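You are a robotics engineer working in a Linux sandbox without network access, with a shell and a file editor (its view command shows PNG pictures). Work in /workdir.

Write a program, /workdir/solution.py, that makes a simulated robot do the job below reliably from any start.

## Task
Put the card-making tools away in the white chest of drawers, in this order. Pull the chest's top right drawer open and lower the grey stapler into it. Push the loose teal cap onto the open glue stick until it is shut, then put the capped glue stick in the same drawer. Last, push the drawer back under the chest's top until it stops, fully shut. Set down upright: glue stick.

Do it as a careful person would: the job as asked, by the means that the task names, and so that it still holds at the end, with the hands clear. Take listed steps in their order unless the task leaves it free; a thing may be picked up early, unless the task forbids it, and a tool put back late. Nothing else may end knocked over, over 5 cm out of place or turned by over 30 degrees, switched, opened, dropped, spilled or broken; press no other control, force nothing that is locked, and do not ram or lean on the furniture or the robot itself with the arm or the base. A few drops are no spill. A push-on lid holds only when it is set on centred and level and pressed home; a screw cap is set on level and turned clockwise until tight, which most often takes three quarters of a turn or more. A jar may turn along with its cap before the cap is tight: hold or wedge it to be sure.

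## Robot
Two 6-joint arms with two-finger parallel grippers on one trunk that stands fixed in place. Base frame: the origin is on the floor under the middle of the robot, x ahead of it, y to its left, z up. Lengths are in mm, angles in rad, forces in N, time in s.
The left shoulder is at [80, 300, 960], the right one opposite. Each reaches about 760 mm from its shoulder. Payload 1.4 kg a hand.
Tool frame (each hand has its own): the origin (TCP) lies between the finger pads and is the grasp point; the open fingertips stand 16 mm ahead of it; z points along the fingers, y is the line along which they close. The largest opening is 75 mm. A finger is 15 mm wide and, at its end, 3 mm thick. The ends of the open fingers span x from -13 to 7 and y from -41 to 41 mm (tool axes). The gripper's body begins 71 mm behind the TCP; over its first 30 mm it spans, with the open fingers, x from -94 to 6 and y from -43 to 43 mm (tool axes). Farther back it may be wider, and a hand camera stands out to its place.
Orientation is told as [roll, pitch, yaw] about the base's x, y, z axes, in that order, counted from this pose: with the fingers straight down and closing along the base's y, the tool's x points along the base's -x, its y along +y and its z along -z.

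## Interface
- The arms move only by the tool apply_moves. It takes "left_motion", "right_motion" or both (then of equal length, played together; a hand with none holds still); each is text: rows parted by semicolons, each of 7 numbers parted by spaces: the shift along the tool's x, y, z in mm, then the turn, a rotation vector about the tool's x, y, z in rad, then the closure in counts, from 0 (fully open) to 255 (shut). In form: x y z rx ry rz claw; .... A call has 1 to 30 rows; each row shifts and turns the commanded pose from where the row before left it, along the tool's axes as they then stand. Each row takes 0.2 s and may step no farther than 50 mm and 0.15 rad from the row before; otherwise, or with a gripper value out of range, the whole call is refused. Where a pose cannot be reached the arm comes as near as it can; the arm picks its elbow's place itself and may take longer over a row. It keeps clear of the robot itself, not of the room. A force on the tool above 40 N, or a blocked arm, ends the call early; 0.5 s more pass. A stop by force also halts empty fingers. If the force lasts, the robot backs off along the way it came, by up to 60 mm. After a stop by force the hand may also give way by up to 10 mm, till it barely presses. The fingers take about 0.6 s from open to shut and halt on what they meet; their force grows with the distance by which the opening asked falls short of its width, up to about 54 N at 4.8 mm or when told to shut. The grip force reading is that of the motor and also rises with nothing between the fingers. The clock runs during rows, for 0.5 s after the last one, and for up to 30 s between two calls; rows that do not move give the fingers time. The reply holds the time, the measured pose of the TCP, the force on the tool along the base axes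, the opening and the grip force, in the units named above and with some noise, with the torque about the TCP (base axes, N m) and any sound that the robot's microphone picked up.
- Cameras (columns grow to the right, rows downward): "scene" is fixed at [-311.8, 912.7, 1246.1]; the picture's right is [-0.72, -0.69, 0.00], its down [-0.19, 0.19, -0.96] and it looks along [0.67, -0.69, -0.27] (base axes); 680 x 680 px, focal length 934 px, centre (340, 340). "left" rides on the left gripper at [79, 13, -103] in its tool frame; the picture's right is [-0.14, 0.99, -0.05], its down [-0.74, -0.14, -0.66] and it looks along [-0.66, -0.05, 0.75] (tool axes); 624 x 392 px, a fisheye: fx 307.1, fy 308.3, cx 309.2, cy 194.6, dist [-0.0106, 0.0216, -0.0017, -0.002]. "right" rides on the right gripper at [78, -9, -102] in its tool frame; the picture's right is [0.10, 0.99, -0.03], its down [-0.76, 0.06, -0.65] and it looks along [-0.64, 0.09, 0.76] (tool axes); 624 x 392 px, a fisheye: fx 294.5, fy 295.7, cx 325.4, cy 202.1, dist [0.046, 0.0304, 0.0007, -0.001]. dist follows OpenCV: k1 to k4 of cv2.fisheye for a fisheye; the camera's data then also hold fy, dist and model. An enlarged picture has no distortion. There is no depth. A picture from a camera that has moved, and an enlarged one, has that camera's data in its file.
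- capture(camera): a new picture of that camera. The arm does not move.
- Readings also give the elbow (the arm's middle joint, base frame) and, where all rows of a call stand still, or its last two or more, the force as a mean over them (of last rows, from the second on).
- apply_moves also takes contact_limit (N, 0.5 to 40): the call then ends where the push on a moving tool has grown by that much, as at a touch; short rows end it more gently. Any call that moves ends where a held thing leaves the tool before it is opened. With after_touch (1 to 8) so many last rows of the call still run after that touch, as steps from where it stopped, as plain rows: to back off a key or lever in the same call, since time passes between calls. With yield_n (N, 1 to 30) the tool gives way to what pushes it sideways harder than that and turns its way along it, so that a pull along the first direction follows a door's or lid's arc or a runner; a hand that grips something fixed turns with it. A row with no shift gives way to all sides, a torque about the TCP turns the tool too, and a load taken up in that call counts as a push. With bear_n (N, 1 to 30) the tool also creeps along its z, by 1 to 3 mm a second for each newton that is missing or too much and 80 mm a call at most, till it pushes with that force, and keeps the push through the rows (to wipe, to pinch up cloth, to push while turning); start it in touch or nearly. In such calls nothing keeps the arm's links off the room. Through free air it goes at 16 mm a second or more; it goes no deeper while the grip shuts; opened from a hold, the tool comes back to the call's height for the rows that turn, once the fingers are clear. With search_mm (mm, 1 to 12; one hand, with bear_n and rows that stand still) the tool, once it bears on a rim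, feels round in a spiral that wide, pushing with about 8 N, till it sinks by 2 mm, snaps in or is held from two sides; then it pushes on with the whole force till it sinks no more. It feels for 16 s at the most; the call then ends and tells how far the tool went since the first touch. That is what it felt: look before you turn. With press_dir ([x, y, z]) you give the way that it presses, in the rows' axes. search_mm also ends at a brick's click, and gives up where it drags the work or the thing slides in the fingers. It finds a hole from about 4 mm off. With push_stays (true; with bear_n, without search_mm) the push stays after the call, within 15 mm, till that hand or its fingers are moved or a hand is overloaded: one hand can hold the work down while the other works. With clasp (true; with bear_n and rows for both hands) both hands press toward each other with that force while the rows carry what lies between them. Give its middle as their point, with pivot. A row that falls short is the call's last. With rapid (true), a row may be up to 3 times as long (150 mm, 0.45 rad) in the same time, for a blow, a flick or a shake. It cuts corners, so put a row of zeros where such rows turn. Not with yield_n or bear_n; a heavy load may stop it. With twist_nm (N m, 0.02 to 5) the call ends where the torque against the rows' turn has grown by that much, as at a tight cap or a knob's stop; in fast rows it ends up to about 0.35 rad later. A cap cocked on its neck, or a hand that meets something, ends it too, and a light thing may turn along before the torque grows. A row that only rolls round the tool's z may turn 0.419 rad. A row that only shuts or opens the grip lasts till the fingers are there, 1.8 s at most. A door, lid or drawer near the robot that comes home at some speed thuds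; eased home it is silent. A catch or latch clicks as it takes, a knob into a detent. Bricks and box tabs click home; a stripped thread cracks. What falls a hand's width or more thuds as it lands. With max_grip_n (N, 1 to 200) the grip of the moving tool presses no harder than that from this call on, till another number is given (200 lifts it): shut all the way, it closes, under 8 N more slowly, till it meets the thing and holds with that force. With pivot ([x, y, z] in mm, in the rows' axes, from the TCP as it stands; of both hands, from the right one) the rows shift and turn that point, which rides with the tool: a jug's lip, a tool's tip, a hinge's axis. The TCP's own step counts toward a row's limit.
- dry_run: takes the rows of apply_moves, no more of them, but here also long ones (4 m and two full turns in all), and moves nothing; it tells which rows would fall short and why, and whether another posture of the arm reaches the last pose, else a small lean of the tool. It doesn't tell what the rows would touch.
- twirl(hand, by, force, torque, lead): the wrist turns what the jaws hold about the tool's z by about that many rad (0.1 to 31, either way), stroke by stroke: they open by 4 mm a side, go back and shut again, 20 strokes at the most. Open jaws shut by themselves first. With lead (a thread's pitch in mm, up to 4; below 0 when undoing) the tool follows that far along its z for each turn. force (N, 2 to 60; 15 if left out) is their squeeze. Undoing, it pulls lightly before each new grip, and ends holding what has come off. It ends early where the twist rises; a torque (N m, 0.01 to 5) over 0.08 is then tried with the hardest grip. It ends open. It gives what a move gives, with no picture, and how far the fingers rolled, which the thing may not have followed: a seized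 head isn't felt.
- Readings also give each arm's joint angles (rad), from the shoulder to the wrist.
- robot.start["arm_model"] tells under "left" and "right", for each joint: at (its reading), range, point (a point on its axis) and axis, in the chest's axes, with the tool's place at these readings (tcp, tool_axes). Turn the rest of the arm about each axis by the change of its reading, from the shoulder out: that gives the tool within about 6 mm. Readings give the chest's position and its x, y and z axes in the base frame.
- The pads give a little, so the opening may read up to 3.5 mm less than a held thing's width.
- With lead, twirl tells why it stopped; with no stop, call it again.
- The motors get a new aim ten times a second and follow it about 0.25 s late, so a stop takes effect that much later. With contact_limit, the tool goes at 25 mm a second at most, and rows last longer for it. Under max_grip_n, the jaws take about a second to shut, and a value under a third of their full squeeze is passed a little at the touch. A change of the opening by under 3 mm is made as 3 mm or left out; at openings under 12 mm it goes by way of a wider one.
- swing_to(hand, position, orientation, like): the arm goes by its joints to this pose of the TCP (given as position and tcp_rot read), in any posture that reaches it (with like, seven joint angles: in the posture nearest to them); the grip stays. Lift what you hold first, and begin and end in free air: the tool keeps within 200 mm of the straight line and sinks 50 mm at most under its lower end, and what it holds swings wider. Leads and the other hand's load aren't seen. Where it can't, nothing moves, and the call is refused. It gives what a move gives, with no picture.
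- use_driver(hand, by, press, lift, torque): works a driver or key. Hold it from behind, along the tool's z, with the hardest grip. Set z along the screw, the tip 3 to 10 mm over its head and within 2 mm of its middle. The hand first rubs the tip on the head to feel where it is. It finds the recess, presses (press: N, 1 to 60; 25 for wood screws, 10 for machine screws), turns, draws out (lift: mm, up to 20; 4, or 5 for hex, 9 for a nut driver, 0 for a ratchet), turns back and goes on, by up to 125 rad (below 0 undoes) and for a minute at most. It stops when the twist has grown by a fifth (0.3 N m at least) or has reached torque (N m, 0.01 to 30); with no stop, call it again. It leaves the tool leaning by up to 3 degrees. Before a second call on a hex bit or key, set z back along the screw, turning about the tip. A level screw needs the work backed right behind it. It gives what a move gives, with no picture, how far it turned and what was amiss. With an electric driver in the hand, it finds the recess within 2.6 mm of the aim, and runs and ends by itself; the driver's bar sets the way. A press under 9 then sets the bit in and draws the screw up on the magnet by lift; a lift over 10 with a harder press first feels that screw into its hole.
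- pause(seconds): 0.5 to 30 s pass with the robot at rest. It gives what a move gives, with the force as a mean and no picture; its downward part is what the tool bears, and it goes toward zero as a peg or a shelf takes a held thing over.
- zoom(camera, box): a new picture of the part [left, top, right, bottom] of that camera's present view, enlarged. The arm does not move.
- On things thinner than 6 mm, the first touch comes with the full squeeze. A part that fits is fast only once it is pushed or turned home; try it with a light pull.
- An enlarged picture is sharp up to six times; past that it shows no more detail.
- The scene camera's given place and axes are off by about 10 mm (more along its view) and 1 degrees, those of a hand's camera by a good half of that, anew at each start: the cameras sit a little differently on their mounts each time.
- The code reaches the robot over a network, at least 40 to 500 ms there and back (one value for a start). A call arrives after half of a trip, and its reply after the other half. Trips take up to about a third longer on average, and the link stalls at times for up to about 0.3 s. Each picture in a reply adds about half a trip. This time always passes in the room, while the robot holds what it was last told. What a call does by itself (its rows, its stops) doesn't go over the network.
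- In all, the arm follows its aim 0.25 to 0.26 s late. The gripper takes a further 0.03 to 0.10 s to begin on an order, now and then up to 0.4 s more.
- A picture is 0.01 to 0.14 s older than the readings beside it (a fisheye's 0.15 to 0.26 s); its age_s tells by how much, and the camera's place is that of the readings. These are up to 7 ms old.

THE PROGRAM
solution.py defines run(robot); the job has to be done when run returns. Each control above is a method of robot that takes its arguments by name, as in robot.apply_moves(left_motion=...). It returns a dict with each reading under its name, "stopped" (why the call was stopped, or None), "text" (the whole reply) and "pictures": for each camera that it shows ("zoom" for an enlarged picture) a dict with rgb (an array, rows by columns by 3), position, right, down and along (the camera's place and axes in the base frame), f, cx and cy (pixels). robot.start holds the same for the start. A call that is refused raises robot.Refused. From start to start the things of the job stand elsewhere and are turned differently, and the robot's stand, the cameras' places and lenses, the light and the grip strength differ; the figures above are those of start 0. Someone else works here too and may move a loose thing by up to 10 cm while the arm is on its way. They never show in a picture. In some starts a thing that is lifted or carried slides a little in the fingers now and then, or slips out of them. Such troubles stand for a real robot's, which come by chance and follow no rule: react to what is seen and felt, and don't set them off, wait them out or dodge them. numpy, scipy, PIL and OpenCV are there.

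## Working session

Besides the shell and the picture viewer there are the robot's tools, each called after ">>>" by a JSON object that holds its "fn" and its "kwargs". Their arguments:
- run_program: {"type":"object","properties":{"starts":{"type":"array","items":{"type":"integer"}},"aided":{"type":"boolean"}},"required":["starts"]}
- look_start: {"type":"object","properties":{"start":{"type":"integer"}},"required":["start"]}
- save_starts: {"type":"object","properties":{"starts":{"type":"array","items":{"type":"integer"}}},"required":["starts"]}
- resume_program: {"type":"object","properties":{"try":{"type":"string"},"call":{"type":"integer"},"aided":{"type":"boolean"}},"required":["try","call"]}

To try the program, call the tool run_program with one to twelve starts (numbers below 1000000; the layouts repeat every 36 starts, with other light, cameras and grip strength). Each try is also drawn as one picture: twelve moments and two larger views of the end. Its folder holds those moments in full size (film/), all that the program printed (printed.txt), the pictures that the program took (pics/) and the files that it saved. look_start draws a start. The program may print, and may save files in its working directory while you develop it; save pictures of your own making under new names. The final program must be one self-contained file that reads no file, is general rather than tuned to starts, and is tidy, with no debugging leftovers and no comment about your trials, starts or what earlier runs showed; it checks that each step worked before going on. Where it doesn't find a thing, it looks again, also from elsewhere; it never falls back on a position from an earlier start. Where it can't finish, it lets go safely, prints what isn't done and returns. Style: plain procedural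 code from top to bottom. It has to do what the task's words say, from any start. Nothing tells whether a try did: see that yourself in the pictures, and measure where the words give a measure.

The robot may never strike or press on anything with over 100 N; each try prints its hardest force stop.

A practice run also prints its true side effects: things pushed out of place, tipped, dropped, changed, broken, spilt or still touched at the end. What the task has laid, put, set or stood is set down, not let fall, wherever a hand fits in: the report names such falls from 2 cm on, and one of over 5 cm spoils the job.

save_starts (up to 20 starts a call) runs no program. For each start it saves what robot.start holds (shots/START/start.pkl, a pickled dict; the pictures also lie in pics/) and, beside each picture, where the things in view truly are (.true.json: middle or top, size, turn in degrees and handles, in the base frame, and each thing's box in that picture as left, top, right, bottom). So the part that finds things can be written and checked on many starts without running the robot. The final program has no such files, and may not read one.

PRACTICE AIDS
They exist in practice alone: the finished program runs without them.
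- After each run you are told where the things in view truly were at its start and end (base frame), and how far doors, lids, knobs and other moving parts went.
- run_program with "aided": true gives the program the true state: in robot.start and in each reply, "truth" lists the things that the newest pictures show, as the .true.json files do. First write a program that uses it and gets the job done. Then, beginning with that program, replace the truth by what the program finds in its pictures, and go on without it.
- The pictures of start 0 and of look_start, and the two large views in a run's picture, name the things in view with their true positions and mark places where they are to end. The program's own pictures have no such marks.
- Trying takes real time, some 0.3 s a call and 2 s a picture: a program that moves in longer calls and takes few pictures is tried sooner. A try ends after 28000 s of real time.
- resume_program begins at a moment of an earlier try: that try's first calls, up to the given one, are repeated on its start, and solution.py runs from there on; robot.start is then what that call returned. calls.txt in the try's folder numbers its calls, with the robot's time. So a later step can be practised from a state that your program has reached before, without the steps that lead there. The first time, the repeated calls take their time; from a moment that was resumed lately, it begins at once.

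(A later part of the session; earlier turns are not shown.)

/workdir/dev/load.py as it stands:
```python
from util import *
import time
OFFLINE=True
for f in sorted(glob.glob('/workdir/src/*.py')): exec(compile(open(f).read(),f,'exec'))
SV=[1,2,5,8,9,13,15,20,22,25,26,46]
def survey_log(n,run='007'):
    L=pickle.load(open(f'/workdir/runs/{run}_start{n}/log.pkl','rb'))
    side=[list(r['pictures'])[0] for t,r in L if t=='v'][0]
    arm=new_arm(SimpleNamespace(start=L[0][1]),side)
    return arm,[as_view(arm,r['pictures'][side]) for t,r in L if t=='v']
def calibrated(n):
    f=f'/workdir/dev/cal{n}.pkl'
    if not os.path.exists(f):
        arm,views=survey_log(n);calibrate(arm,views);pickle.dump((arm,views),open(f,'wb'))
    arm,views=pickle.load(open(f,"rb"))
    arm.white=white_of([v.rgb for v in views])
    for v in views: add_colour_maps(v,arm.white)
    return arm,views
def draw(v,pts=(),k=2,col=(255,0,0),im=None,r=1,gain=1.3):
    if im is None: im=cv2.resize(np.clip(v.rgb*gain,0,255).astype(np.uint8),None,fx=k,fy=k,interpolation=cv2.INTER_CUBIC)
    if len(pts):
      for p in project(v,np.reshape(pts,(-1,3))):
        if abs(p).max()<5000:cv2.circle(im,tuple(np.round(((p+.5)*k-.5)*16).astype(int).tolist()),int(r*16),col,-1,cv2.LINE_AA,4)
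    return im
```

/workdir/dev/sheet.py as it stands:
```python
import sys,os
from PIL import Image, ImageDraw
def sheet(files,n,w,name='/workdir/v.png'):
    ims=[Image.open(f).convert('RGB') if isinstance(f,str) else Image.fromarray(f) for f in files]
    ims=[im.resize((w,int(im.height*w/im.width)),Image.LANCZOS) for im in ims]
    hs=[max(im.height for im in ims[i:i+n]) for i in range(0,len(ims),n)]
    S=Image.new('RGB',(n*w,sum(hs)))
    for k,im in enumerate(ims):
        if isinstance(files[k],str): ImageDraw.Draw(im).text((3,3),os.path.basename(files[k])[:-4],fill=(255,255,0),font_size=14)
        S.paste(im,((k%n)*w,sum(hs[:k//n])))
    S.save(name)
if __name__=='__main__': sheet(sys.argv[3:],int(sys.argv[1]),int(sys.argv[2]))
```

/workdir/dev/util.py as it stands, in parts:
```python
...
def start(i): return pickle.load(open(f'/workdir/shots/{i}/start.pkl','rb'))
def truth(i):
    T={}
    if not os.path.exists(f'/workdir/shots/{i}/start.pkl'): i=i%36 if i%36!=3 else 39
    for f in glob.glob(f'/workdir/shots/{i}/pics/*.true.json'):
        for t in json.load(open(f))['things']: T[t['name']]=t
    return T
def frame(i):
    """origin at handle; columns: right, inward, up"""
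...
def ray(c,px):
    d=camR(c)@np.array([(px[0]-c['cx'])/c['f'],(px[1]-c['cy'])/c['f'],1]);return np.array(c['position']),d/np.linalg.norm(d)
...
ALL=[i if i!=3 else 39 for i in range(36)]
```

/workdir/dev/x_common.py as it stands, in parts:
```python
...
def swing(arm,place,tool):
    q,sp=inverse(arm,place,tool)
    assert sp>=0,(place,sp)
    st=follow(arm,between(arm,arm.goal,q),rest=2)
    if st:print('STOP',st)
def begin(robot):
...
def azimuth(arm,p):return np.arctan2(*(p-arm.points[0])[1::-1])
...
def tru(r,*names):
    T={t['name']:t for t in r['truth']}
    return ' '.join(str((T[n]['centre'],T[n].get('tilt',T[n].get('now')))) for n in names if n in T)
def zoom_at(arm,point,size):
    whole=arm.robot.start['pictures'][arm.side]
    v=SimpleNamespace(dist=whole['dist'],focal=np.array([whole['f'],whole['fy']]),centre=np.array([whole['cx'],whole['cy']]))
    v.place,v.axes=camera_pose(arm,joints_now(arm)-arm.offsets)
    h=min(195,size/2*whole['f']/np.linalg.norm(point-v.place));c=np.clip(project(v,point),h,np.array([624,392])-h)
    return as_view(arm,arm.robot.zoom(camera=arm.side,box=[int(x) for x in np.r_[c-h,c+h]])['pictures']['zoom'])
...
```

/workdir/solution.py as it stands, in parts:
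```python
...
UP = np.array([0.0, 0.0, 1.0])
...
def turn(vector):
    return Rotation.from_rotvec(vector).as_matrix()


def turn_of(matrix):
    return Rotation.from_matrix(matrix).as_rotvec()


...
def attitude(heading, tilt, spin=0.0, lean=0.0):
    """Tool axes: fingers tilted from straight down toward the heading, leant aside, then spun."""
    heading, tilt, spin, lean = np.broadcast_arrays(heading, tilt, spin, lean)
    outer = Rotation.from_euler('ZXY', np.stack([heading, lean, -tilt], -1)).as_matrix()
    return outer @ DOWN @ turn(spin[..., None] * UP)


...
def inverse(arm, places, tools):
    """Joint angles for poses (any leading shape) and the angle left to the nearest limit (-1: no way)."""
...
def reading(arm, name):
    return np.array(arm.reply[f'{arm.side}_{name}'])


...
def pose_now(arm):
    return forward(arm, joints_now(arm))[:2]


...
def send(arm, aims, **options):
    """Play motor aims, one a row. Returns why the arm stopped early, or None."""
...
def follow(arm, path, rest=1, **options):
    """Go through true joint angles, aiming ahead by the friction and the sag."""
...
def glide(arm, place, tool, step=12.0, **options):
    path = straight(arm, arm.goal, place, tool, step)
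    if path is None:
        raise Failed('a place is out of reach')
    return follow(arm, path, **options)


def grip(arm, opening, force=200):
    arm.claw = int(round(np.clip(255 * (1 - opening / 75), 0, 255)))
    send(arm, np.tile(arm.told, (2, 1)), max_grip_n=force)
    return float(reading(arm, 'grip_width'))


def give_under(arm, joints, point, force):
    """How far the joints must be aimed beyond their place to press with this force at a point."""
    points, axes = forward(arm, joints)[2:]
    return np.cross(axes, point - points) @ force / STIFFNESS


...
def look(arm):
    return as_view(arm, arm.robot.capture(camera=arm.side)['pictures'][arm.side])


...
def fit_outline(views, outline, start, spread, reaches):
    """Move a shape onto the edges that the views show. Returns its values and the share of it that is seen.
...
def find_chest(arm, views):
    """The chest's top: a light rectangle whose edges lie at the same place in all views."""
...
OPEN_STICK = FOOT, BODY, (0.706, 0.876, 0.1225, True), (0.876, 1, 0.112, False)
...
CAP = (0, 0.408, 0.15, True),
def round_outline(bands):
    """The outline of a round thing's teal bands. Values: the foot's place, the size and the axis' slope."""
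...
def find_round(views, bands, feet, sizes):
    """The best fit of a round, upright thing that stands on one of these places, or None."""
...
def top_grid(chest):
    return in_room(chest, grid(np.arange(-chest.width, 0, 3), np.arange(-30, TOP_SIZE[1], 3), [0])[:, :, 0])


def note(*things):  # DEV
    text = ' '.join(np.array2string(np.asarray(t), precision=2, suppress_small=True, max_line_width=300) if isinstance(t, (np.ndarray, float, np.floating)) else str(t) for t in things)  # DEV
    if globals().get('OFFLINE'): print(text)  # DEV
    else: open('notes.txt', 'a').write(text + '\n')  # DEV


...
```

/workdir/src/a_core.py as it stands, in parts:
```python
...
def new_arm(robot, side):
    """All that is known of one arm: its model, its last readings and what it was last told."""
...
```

View /workdir/v.png

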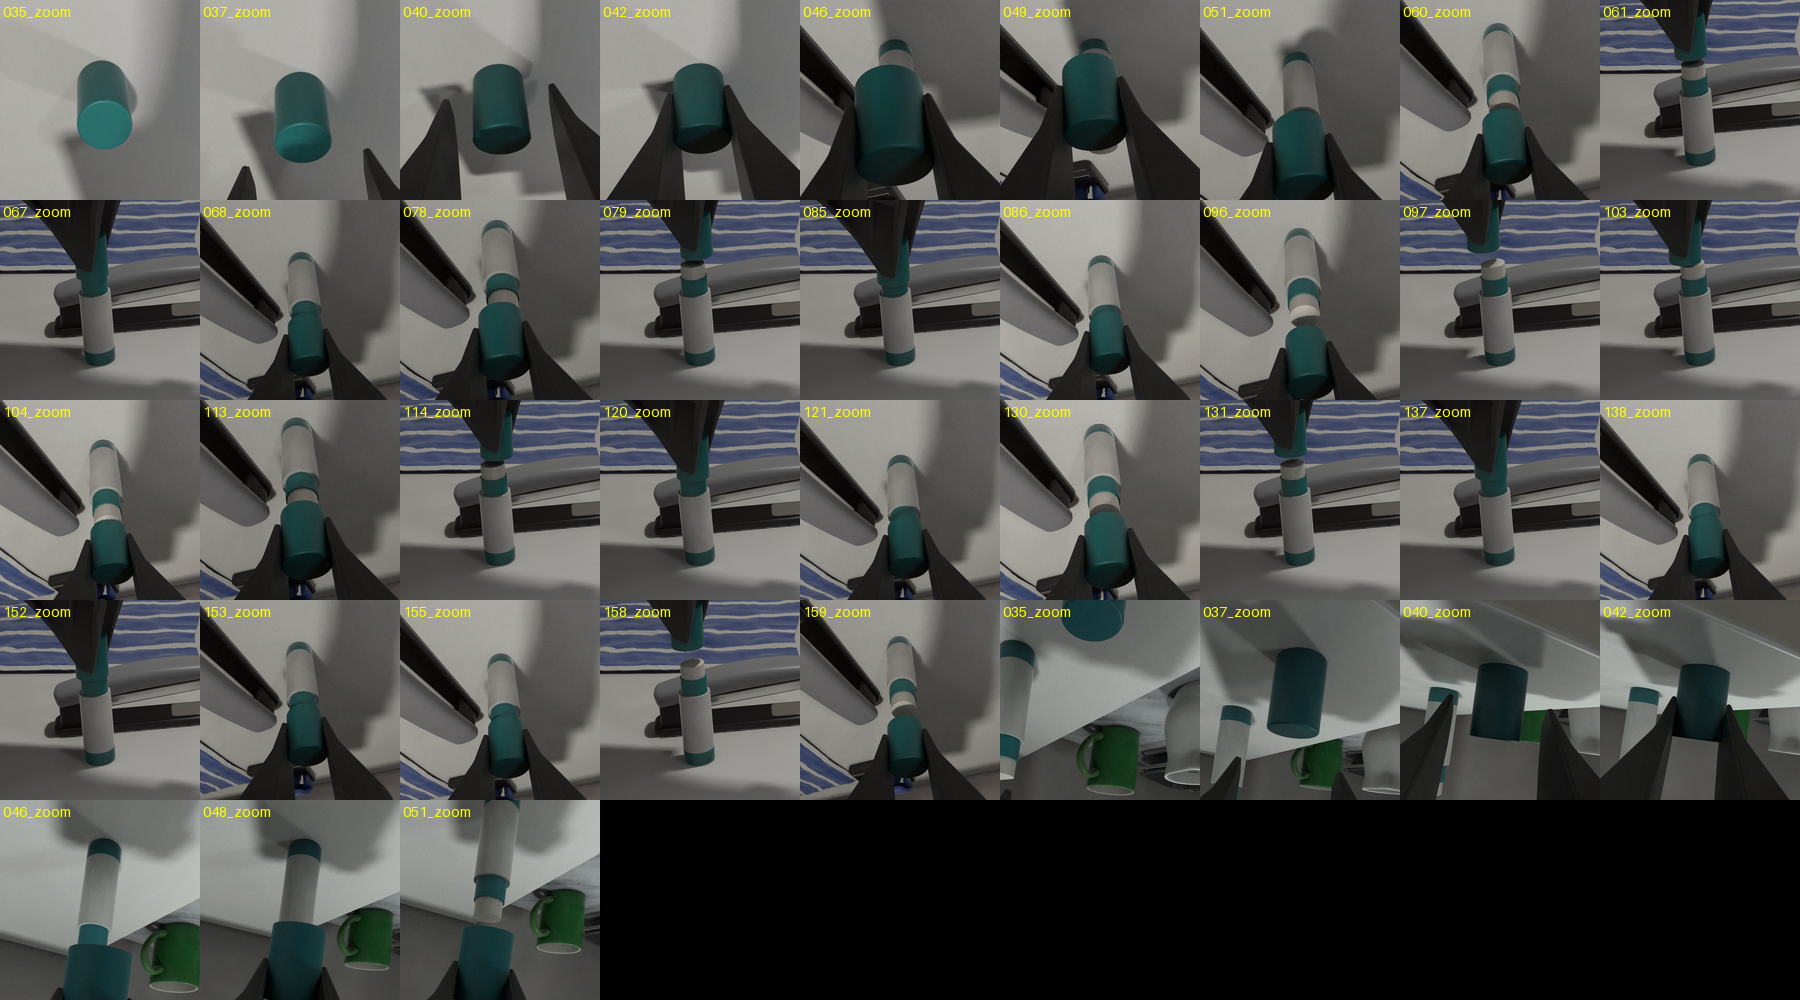

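```bash
cd /workdir
cat > dev/e6.py <<'E'
def run(robot):
    arm,views=begin(robot);chest=find_chest(arm,views);G=top_grid(chest)
    tr={t['name']:t for t in robot.start['truth']};g=np.array(tr['glue stick']['centre'])
    G[...,2]=tr['glue stick']['foot_top_z'][0]
    s=find_round(views,OPEN_STICK,G,(80,86,92));k=find_round(views,CAP,G,(s[3]*.95,))
    H=s[3];log=[]
    tilt=next(t for t in np.arange(.25,1.4,.05) if inverse(arm,s[:3]+UP*(H+60),attitude(azimuth(arm,s[:3]),t))[1]>.1);note('tilt',tilt)
    R=attitude(azimuth(arm,k[:3]),tilt);p=k[:3]+UP*.26*H
    swing(arm,p+UP*100,R);grip(arm,50);log.append(('cap',zoom_at(arm,k[:3]+15*UP,90)));glide(arm,p+UP*40,R);log.append(('cap',zoom_at(arm,k[:3]+15*UP,90)))
    k,seen=fit_outline([x[1] for x in log],round_outline(CAP),k,[8,8,3,3,1e-3,1e-3],(8,3,1.5,.7));note('cap',k,seen);p=k[:3]+UP*.26*H
    glide(arm,p,R,8);note(pose_now(arm)[0]-p)
    log.append(('cap',zoom_at(arm,k[:3]+15*UP,90)))
    k2,seen=fit_outline([x[1] for x in log],round_outline(CAP),k,[8,8,3,3,1e-3,1e-3],(3,1.5,.7));note('cap',k2,seen)
    note('grip',grip(arm,0,200),tru(arm.reply,'glue stick cap'))
    v=zoom_at(arm,k[:3]+15*UP,90);log.append(('held',v))
    P,Rn=pose_now(arm);rel=(k2[:3]-P)@Rn;rel[1]=0;note('rel',rel)
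    glide(arm,p+UP*115,R)
    R=attitude(azimuth(arm,s[:3]),tilt);a=azimuth(arm,s[:3])
    p=s[:3]+UP*(H+10)-R@rel
    glide(arm,p+UP*10,R);look(arm)
    def T():
        t={t['name']:t for t in arm.reply['truth']};c,g=t['glue stick cap'],t['glue stick']
        return np.r_[np.array(c['centre'])-g['centre'],c['tilt'],g['tilt']].astype(int)
    for cone,circle in [(.1,0),(0,5),(.07,4)]*3+[(.1,0)]:
        glide(arm,p,R,6)
        for i in range(8):
            d=T()
            if i==0:log.append(('over',zoom_at(arm,s[:3]+H*UP*.8,150),arm.reply['truth']))
            if np.abs(d[:2]).sum()<=1:break
            p=p-d[:3]*[.7,.7,0];glide(arm,p+UP*8,R,8,rest=0);glide(arm,p,R,3)
        glide(arm,p-UP*24,R,3);d1=T()
        ph=np.linspace(0,4*np.pi,25)[1:,None];amp=np.clip(np.minimum(ph,4*np.pi-ph)/2,0,1);dr=np.c_[np.cos(ph),np.sin(ph),0*ph]*amp
        Rs=turn(np.cross(dr,UP)*cone)@R;mouth=p-UP*27+R@rel+dr*circle
        q,sp=inverse(arm,mouth-Rs@rel,Rs);follow(arm,q,rest=2)
        note(cone,circle,i,d,d1,T(),reading(arm,'ft_force'),sp.min(),pose_now(arm)[0]-p)
    for f in np.arange(3,34,3):
        q=inverse(arm,np.r_[p[:2],pose_now(arm)[0][2]],R)[0]
        st=send(arm,np.linspace(arm.told,q-arm.offsets+arm.sag+arm.lead+give_under(arm,q,pose_now(arm)[0]+R@rel*[1,1,0],-f*UP),4)[[1,2,3,3]])
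        note('F',f,st,pose_now(arm)[0]-p,turn_of(pose_now(arm)[1]@R.T),reading(arm,'ft_force'),T(),[l for l in arm.reply['text'].split('\n') if 'sound' in l.lower() or 'click' in l or 'short' in l])
        if st:break
    log.append(('pressed',zoom_at(arm,s[:3]+H*UP*.7,130)))
    send(arm,np.linspace(arm.told,q-arm.offsets+arm.sag,15)[1:]);arm.goal=q
    note('rest',pose_now(arm)[0]-p,reading(arm,'ft_force'),T());log.append(('rest',zoom_at(arm,s[:3]+H*UP*.7,130)))
    glide(arm,p,R,5);note(T())
    log.append(('lift',zoom_at(arm,s[:3]+H*UP,130)))
    arm.robot=None;pickle.dump((arm,views,log,s,k),open('log.pkl','wb'))
E
cat src/*.py dev/x_common.py dev/e6.py > solution.py
```

```text
(no output)
```

>>> {"fn": "run_program", "kwargs": {"starts": [0,20], "aided": true}}

```text
start 0: the program ran to its end; ended at 239 s after 133 calls; force stops 0; side effects: glue stick/cap is still touched; picture: runs/010_start0/film.png
truly, at the start (base frame, mm): top right craft chest drawer middle [626.0, 310.0, 717.0], slid to 0.0 (shut 0.0, open 333.0); stapler middle [387.0, 442.0, 855.0], turned 55.0 degrees; glue stick middle [351.0, 506.0, 886.0], turned -15.0 degrees; dish cloth middle [657.0, 340.0, 840.0], its own corners [[436.0, 326.0, 841.0], [663.0, 126.0, 841.0], [868.0, 351.0, 840.0], [641.0, 550.0, 842.0]], 100% lying open; stapler arm middle [388.0, 443.0, 881.0], turned to -0.0 degrees (shut 0.0, open 9.0); hole punch lever middle [590.0, 581.0, 895.0], turned to -0.0 degrees (shut 0.0, open 16.0); hole punch middle [597.0, 588.0, 858.0], turned -44.0 degrees; top left craft chest drawer middle [368.0, 558.0, 717.0], slid to 0.0 (shut 0.0, open 333.0); second right craft chest drawer middle [626.0, 310.0, 544.0], slid to 0.0 (shut 0.0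, open 333.0); glue stick cap middle [239.0, 537.0, 858.0], turned -54.0 degrees; second left craft chest drawer middle [368.0, 558.0, 544.0], slid to 0.0 (shut 0.0, open 333.0)
truly, at the end (base frame, mm): top right craft chest drawer middle [626.0, 310.0, 717.0], slid to 0.0 (shut 0.0, open 333.0); stapler middle [387.0, 442.0, 855.0], turned 55.0 degrees; glue stick middle [373.0, 506.0, 920.0], turned -19.0 degrees; glue stick cap middle [373.0, 506.0, 956.0], turned -67.0 degrees; stapler arm middle [388.0, 443.0, 881.0], turned to -0.0 degrees (shut 0.0, open 9.0); hole punch lever middle [590.0, 581.0, 895.0], turned to -0.0 degrees (shut 0.0, open 16.0); top left craft chest drawer middle [368.0, 558.0, 717.0], slid to 0.0 (shut 0.0, open 333.0); hole punch middle [597.0, 588.0, 858.0], turned -44.0 degrees; dye pump middle [112.0, 724.0, 934.0], slid to -0.0 (shut 0.0, open 13.0); dish cloth middle [657.0, 340.0, 840.0], its own corners [[436.0, 326.0, 841.0], [663.0, 126.0, 841.0], [868.0, 351.0, 840.0], [641.0, 550.0, 842.0]], 100% lying open; walnut dye bottle middle [116.0, 737.0, 840.0], turned -19.0 degrees; tea jug middle [203.0, 831.0, 829.0], turned 57.0 degrees; second left craft chest drawer middle [368.0, 558.0, 544.0], slid to 0.0 (shut 0.0, open 333.0)
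truly, parts that move: top right craft chest drawer slides from 0 (shut) to 333 (open) mm: 0 at the start, 0 to 0 on the way, 0 at the end; stapler arm turns from 0 (shut) to 9 (open) degrees: -0 at the start, -0 to -0 on the way, -0 at the end; hole punch lever turns from 0 (shut) to 16 (open) degrees: -0 at the start, -0 to -0 on the way, -0 at the end; top left craft chest drawer slides from 0 (shut) to 333 (open) mm: 0 at the start, 0 to 0 on the way, 0 at the end; second right craft chest drawer slides from 0 (shut) to 333 (open) mm: 0 at the start, 0 to 0 on the way, 0 at the end; second left craft chest drawer slides from 0 (shut) to 333 (open) mm: 0 at the start, 0 to 0 on the way, 0 at the end; dye pump slides from 0 (shut) to 13 (open) mm: -0 at the start, -0 to -0 on the way, -0 at the end; left wall cupboard door turns from 0 (shut) to 108 (open) degrees: 0 at the start, 0 to 0 on the way, 0 at the end

start 20: the program ran to its end; ended at 263 s after 144 calls; force stops 0; side effects: glue stick/cap is still touched; picture: runs/010_start20/film.png
truly, at the start (base frame, mm): top right craft chest drawer middle [386.0, -863.0, 722.0], slid to 0.0 (shut 0.0, open 333.0); stapler middle [543.0, -617.0, 860.0], turned 52.0 degrees; glue stick middle [671.0, -526.0, 891.0], turned -10.0 degrees; dish cloth middle [417.0, -892.0, 845.0], its own corners [[393.0, -672.0, 845.0], [203.0, -908.0, 846.0], [437.0, -1102.0, 845.0], [626.0, -866.0, 847.0]], 100% lying open; tea bag pocket middle [704.0, 1.0, 784.0], its own corners [[695.0, 52.0, 784.0], [656.0, -18.0, 784.0], [714.0, -50.0, 784.0], [753.0, 19.0, 784.0]], 100% lying open
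truly, at the end (base frame, mm): top right craft chest drawer middle [386.0, -863.0, 722.0], slid to 0.0 (shut 0.0, open 333.0); stapler middle [543.0, -617.0, 860.0], turned 52.0 degrees; glue stick middle [665.0, -512.0, 895.0], turned 19.0 degrees; glue stick cap middle [669.0, -514.0, 931.0], turned -98.0 degrees; stapler arm middle [544.0, -616.0, 885.0], turned to -0.0 degrees (shut 0.0, open 9.0); dye pump middle [747.0, -300.0, 938.0], slid to -0.0 (shut 0.0, open 13.0); top left craft chest drawer middle [622.0, -593.0, 722.0], slid to 0.0 (shut 0.0, open 333.0); tea jug middle [852.0, -371.0, 834.0], turned 8.0 degrees; walnut dye bottle middle [760.0, -296.0, 845.0], turned -76.0 degrees; hole punch lever middle [655.0, -814.0, 899.0], turned to -0.0 degrees (shut 0.0, open 16.0); mug middle [958.0, -487.0, 832.0], turned -140.0 degrees; hole punch middle [662.0, -820.0, 862.0], turned -131.0 degrees; teaspoon middle [947.0, -272.0, 791.0], turned -129.0 degrees; paper offcut middle [588.0, -177.0, 784.0], its own corners [[538.0, -141.0, 784.0], [620.0, -229.0, 784.0], [638.0, -212.0, 784.0], [557.0, -124.0, 784.0]], 100% lying open; card blank middle [712.0, -165.0, 784.0], its own corners [[714.0, -92.0, 784.0], [641.0, -187.0, 784.0], [709.0, -239.0, 784.0], [782.0, -143.0, 784.0]], 100% lying open; wooden tray middle [874.0, -208.0, 794.0], turned -134.0 degrees
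truly, parts that move: top right craft chest drawer slides from 0 (shut) to 333 (open) mm: 0 at the start, 0 to 0 on the way, 0 at the end; stapler arm turns from 0 (shut) to 9 (open) degrees: -0 at the start, -0 to -0 on the way, -0 at the end; dye pump slides from 0 (shut) to 13 (open) mm: -0 at the start, -0 to -0 on the way, -0 at the end; top left craft chest drawer slides from 0 (shut) to 333 (open) mm: 0 at the start, 0 to 0 on the way, 0 at the end; hole punch lever turns from 0 (shut) to 16 (open) degrees: -0 at the start, -0 to -0 on the way, -0 at the end; second left craft chest drawer slides from 0 (shut) to 333 (open) mm: 0 at the start, 0 to 0 on the way, 0 at the end
```

```bash
cd /workdir && cat runs/010_start{0,20}/notes.txt | sed 's/\.0\b//g; s/None//; s/  */ /g'
```

```text
calibrate 977 1158 0.7 [ 0. 0.54 -0.36 1.9 -0.73 2.25] [ 0.7 -0.37 0.14 0.45 -0.49 -0.58] 1.7
chest 483.04 [639.21 64.86 840. -0.76 730. ] [641.88 63.84 836.04 -0.77 738.88] 0.94
round 4 0.3 [344.73 503.04 844.03 87.05 0. -0. ] 0.79
round 1 0.27 [232.65 535.94 841.76 83.97 0. 0. ] 0.99
tilt 0.25
cap [232.58 536.43 843.08 88.23 0. -0. ] 0.97
[-0.71 -1.23 0.28]
cap [232.78 536.69 842.58 88.52 0. -0. ] 0.89
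grip 25.5 ([239, 537, 858], 0)
rel [ 1.96 0. 20.54]
0.1 0 1 [ 1 0 70 1 0] [ 1 -2 51 1 0] [ 0 0 51 2 0] [-3.9 -1.8 1.7] 0.48 [ 2.48 0.64 -19.95]
0 5 1 [ 0 0 70 1 0] [ 0 0 51 2 0] [ 0 0 51 3 0] [3.5 1.4 4.8] 0.6 [ 4.2 2.54 -19.85]
0.07 4 3 [ 0 0 70 1 0] [ 0 0 47 1 0] [-1 1 44 1 1] [-3.6 -1.3 -1.4] 0.51 [ 2.03 -0.59 -26.76]
0.1 0 3 [ 1 0 71 1 0] [ 1 -1 51 1 0] [-1 0 43 1 1] [-3.4 -1.3 -1.6] 0.47 [ 2.16 -1.45 -27.29]
0 5 1 [ 0 0 71 1 0] [ 0 2 51 1 0] [ 0 1 51 3 1] [ 0.3 -0.8 2.8] 0.6 [ 4.69 0.89 -19.9 ]
0.07 4 2 [ 0 0 71 1 0] [ 0 0 51 1 0] [-1 2 40 1 4] [-0.9 0.4 -1.8] 0.51 [ 2.51 -0.53 -29.79]
0.1 0 1 [ 0 0 70 1 0] [-1 0 50 1 1] [-1 1 43 1 1] [-2.8 -2.1 -0.9] 0.46 [ 2.97 -1.59 -27.32]
0 5 3 [-1 0 69 1 0] [ 0 -1 46 1 0] [ 1 -1 44 1 2] [ 0. -0.1 -0.8] 0.59 [ 4.34 -1.05 -26.08]
0.07 4 3 [ 0 1 71 1 0] [ 0 1 51 1 0] [-1 0 51 3 1] [-2.6 -1.6 1.6] 0.51 [ 6.02 -0.87 -20.31]
0.1 0 2 [-1 0 70 1 0] [ 0 0 48 1 0] [-1 0 42 1 1] [-4. -1.1 -2.2] 0.45 [ 3.16 -2.99 -28.53]
F 3 [ 3.03 -2.81 -33.36] [-0.01 0.02 0. ] [-2.3 -1.3 0.9] [-1 0 38 1 0] []
F 6 [ 3.42 -2.89 -34.2 ] [-0. 0.02 0. ] [1.5 2.1 8.2] [-1 0 37 0 0] []
F 9 [ 3.02 -2.79 -35. ] [-0. 0.02 0. ] [0.8 0.4 9.4] [-1 0 37 0 0] []
F 12 [ 2.92 -2.79 -35.41] [-0. 0.02 0. ] [ 1. 1.1 13.8] [-1 0 37 1 0] []
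F 15 [ 2.73 -2.2 -36.02] [-0. 0.02 0.01] [ 1.9 0.5 16.2] [ 0 0 37 1 0] []
F 18 [ 2.72 -2.99 -37.1 ] [-0. 0.02 0.01] [-1.1 -0.5 17.4] [-1 0 36 1 0] []
F 21 [ 2.42 -2.89 -37.6 ] [-0. 0.02 0.01] [-2. -0.3 20.9] [-1 0 36 1 0] []
F 24 [ 1.42 -3.3 -38.88] [-0. 0.02 0.01] [-1.3 -0.1 23.1] [ 0 0 36 1 0] []
F 27 [ 0.6 -4.1 -41.43] [-0.01 0.03 0.01] [ 1.2 1.5 26.1] [-1 0 36 1 0] []
F 30 [ 0.09 -4.4 -43.8 ] [-0.01 0.03 0.01] [-1. -0.4 28. ] [-1 -1 36 1 0] []
F 33 [ 0.09 -4.01 -44.52] [-0.01 0.03 0.01] [-0.4 0.7 34. ] [-1 0 36 1 0] []
rest [ 3.05 -1.99 -35.22] [-2.9 -2.6 5. ] [ 0 0 36 1 0]
[ 0 0 36 0 0]
calibrate 1439 1789 0.79 [ 0. 0.36 0. -2.22 1.08 -1.55] [-0.83 -0.82 0.97 0.1 -0.6 -0.17] 1.77
chest 534.65 [ 138.26 -903.52 840. -2.3 730. ] [ 143.79 -913.33 839.65 -2.28 738.14] 0.96
round 4 0.33 [ 675.47 -530.29 841.16 87.47 0. 0. ] 0.91
round 1 0.37 [ 604.24 -463.59 840.19 80.96 0. 0. ] 1.
tilt 0.95
cap [ 606.2 -462.35 842.04 84.68 0. 0. ] 0.73
[-0.06 0.32 1.29]
cap [ 605.86 -462.73 840.74 87.92 0. 0. ] 0.78
grip 25.3 ([598, -458, 862], 0)
rel [20.88 0. 14.54]
0.1 0 1 [-1 0 66 0 0] [ 1 0 50 1 3] [ 2 2 48 1 4] [-6.2 2.3 -0.6] -1. [ 1.05 -0.5 -19.31]
0 5 4 [-1 0 60 1 0] [ 1 0 49 1 4] [ 2 -2 44 0 4] [ 2.7 -1.5 0.9] 0.4 [ 1.13 -0.25 -22.45]
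0.07 4 2 [ 0 -1 65 1 0] [ 1 -1 51 1 0] [ 0 0 44 2 2] [-5.3 2.6 -0.7] 0.27 [ 0.16 -0.93 -24.17]
0.1 0 1 [-1 0 59 3 0] [ 1 0 50 0 4] [-1 1 50 0 0] [2.8 0.2 1.3] -1. [ 0.66 -0.91 -17.34]
0 5 2 [-1 0 62 2 0] [ 2 0 50 1 4] [ 1 -1 49 0 4] [ 4.6 -1.7 2.2] 0.37 [ 2.33 -1.79 -17.82]
0.07 4 4 [ 0 0 63 2 0] [ 1 0 50 0 4] [ 0 1 45 1 2] [-7.1 3. -1.6] 0.19 [ -1.34 0.2 -23.35]
0.1 0 2 [-1 0 56 3 0] [ 1 -1 50 1 0] [ 0 0 44 1 1] [-7.5 3.4 -0.7] -1. [ -0.23 -0.1 -24.68]
0 5 5 [ 0 0 59 3 0] [ 1 0 50 0 4] [ 1 -2 39 2 3] [-1.1 0.4 0.3] 0.32 [ -1. -0.07 -27.51]
0.07 4 2 [ 0 0 65 2 0] [ 3 0 50 0 5] [-1 0 42 1 1] [-5.6 2. -1. ] 0.18 [ -1.39 0.07 -25.64]
0.1 0 4 [-1 0 57 3 0] [ 1 0 50 0 4] [ 2 -1 36 3 3] [-6.8 2.5 -1.2] -1. [ -3. 0.58 -27.32]
F 3 [ -4.94 1.36 -32.52] [0.01 0.02 0. ] [-3.3 1.3 2. ] [ 2 -1 36 3 3] []
F 6 [ -3.89 0.87 -33.88] [0.01 0.01 0. ] [-1.3 0.3 7.3] [ 1 -1 37 3 3] []
F 9 [ -3.71 0.47 -35.08] [0.01 0.01 0. ] [ 0.4 0.6 11.2] [ 2 -1 37 2 2] []
F 12 [ -4.58 1.47 -36.7 ] [0.01 0.02 0. ] [ 2.1 -0.4 13.8] [ 1 -1 37 2 2] []
F 15 [ -5.97 1.15 -38.54] [0.01 0.02 0. ] [-0.2 1.4 17.1] [ 1 -1 37 2 2] []
F 18 [ -7.13 2.25 -41.59] [0.02 0.03 0. ] [-4.8 1.4 18.8] [ 1 -1 37 2 2] []
F 21 [ -8.34 2.25 -44.81] [ 0.02 0.03 -0. ] [-2.9 0.8 22.5] [ 1 -1 37 2 2] []
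F 24 stopped in row 4 (right hand): the arm was blocked; the commanded pose is now the measured one [ 2.81 -1.23 -29.27] [-0.01 -0.04 0. ] [-9. 3.6 -0.8] [ 0 0 36 1 1] []
rest [ -1.21 1.03 -32.86] [-1.4 -1. 3.5] [ 1 -1 36 2 2]
[ 4 -2 36 8 8]
```

```bash
cd /workdir
cd dev && python - <<'E'
from load import *
c=start(0)['pictures']['scene']
for px in [(327,560),(470,492),(680,372),(520,680)]:
    o,d=ray(c,px);print(o+d*(893-o[2])/d[2])
o,d=ray(c,(327,560));p=o+d*(893-o[2])/d[2];o,d=ray(c,(328,610));print(o+d*np.linalg.norm((p-o)[:2])/np.linalg.norm(d[:2]))
arm=new_arm(SimpleNamespace(start=start(0)),'left');print(arm.points,arm.limits,arm.at)
E
cd ..; python dev/sheet.py 3 500 runs/010_start20/film/*00*.png shots/17/pics/000_scene.png shots/27/pics/000_scene.png; ls runs/010_start20/film
```

```text
[141.98 457.09 893.  ]
[136.61 281.65 893.  ]
[ 159.32 -190.66  893.  ]
[-47.39 480.46 893.  ]
[141.54 456.65 849.87]
[[  60.1  300.1  919.2]
 [  80.1  300.   960.1]
 [ 289.1  299.  1121.3]
 [ 541.1  297.8 1109.9]
 [ 580.9  297.7 1036. ]
 [ 541.5  298.  1000.6]] [[-2.58 -1.54  0.03 -1.54  0.03 -2.06]
 [ 3.02  2.06  3.05  1.54  3.11  2.06]] [ 0.    0.91  0.94  1.28  1.58 -0.01]
00_0s.png
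01_17s.png
02_34s.png
03_52s.png
04_73s.png
05_94s.png
06_118s.png
07_141s.png
08_166s.png
09_190s.png
10_233s.png
11_263s.png
```

View /workdir/runs/010_start20/film.png

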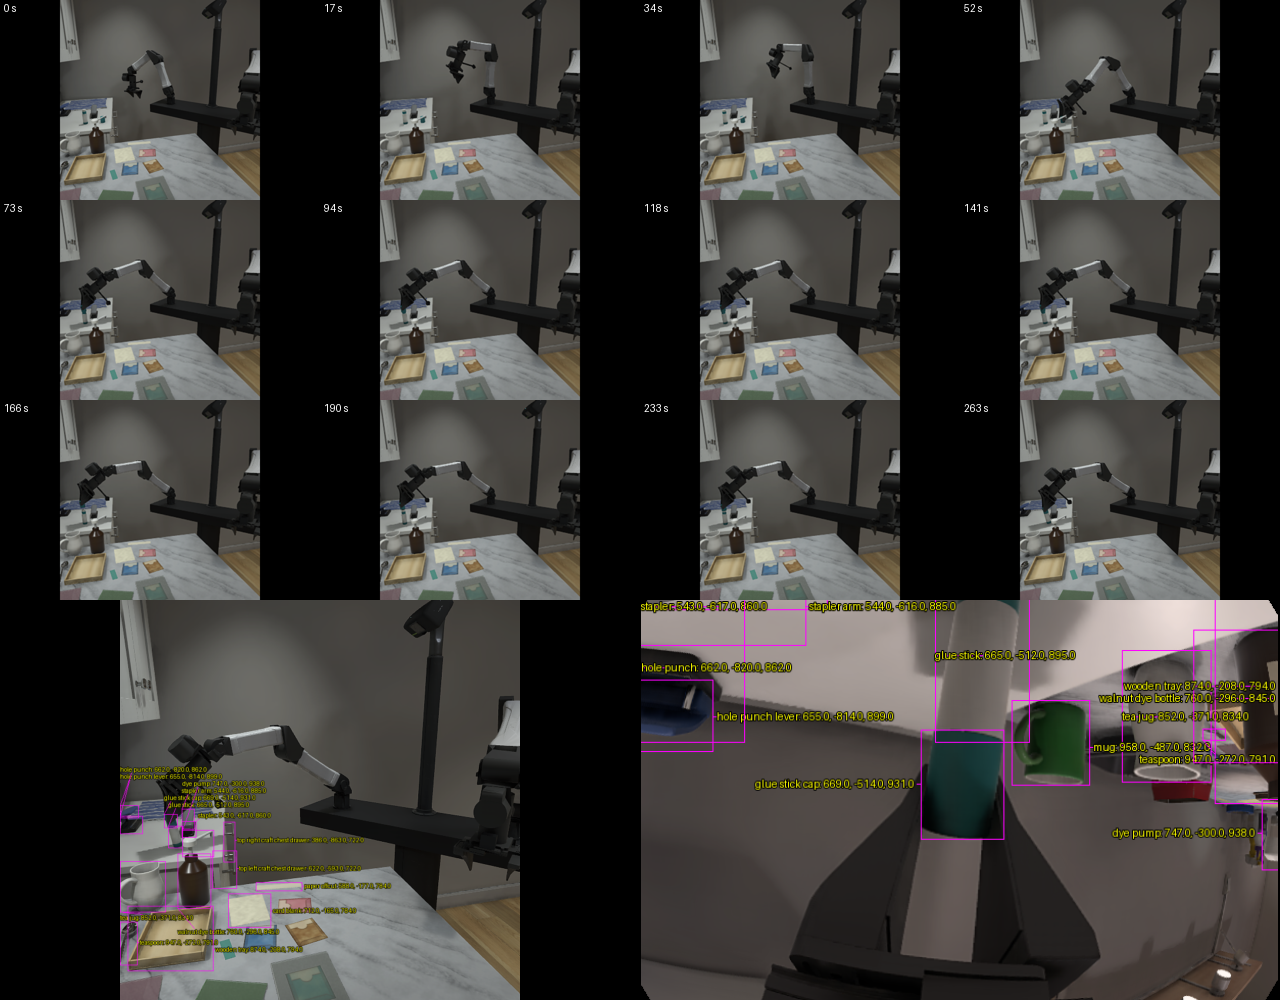

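```bash
cd /workdir && wc -l src/*.py; ls runs | tail -4; cd dev; python - <<'E'
from load import *
for i in ALL:
    T=truth(i);h,F=frame(i)
    f=lambda n:((np.array(T[n]['centre'])-h)@F).astype(int).tolist() if n in T else None
    print(i,f('hole punch'),f('dye pump'),end=' | ')
names=set(n for i in ALL for n in truth(i));print()
for n in names:
    P=np.array([(np.array(truth(i)[n]['centre'])-frame(i)[0])@frame(i)[1] for i in ALL if n in truth(i)])
    if 'drawer' not in n:print(n,len(P),P.min(0).astype(int),P.max(0).astype(int),[truth(i)[n].get('size') for i in ALL if n in truth(i)][0])
E
```

```text
  193 src/a_core.py
  195 src/b_camera.py
  240 src/c_find.py
    6 src/dev_note.py
  634 total
009_start0
009_start20
010_start0
010_start20
0 [-212, 364, 125] None | 1 [-246, 345, 125] None | 2 None [-668, 114, 201] | 39 None [-661, 135, 202] | 4 [-240, 388, 124] [-644, 96, 201] | 5 None [-652, 119, 201] | 6 None [-659, 126, 201] | 7 [-213, 364, 125] None | 8 [-213, 363, 125] None | 9 None [-649, 111, 201] | 10 [-213, 364, 125] None | 11 None None | 12 None None | 13 [-259, 353, 124] None | 14 None None | 15 None None | 16 [-214, 364, 125] None | 17 None None | 18 None None | 19 None None | 20 None None | 21 None None | 22 [-213, 364, 125] None | 23 None None | 24 [-213, 364, 126] [-651, 96, 201] | 25 [-231, 377, 124] None | 26 None [-655, 121, 201] | 27 None [-658, 94, 201] | 28 None None | 29 [-214, 363, 125] [-667, 94, 201] | 30 None None | 31 [-214, 363, 125] [-648, 101, 201] | 32 [-213, 363, 125] None | 33 [-213, 364, 126] [-668, 95, 201] | 34 [-214, 363, 126] None | 35 None None | 
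tea bag pocket 8 [-1008  -147    47] [-853  -51   48] None
art brush 1 [-938  256   51] [-938  256   51] [225.0, 9.0, 10.0]
dish cloth 24 [  0 225 107] [  3 227 108] None
paper offcut 14 [-874 -118   47] [-648   16   47] None
hole punch lever 15 [-259  338  160] [-212  378  165] None
glue stick 36 [-493   39  149] [-227  223  155] [26.0, 26.0, 93.0]
stapler 36 [-330   42  122] [-94 186 123] [150.0, 38.0, 32.0]
mug 1 [-665  411   94] [-665  411   94] [116.0, 78.0, 95.0]
teaspoon 1 [-813  216   54] [-813  216   54] [140.0, 29.0, 14.0]
dye pump 12 [-668   94  201] [-644  135  202] None
hole punch 16 [-259  345  124] [-212  388  126] [111.0, 101.0, 37.0]
glue stick cap 28 [-457   71  123] [-430   97  126] [27.0, 27.0, 36.0]
wooden tray 5 [-818  110   58] [-813  119   59] [171.0, 124.0, 23.0]
swirl folder flap 1 [-1008  -120    49] [-1008  -120    49] None
stapler arm 33 [-329   54  147] [-178  181  148] None
walnut dye bottle 13 [-667  106  107] [-652  148  108] [68.0, 68.0, 122.0]
tea jug 5 [-689  236   96] [-667  263   97] [115.0, 75.0, 100.0]
dyeing tin 1 [-831  379   66] [-831  379   66] [200.0, 150.0, 40.0]
card blank 7 [-739  -33   47] [-738  -30   47] None
swirl embossing folder 1 [-1008  -120    48] [-1008  -120    48] [146.0, 108.0, 1.0]
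```

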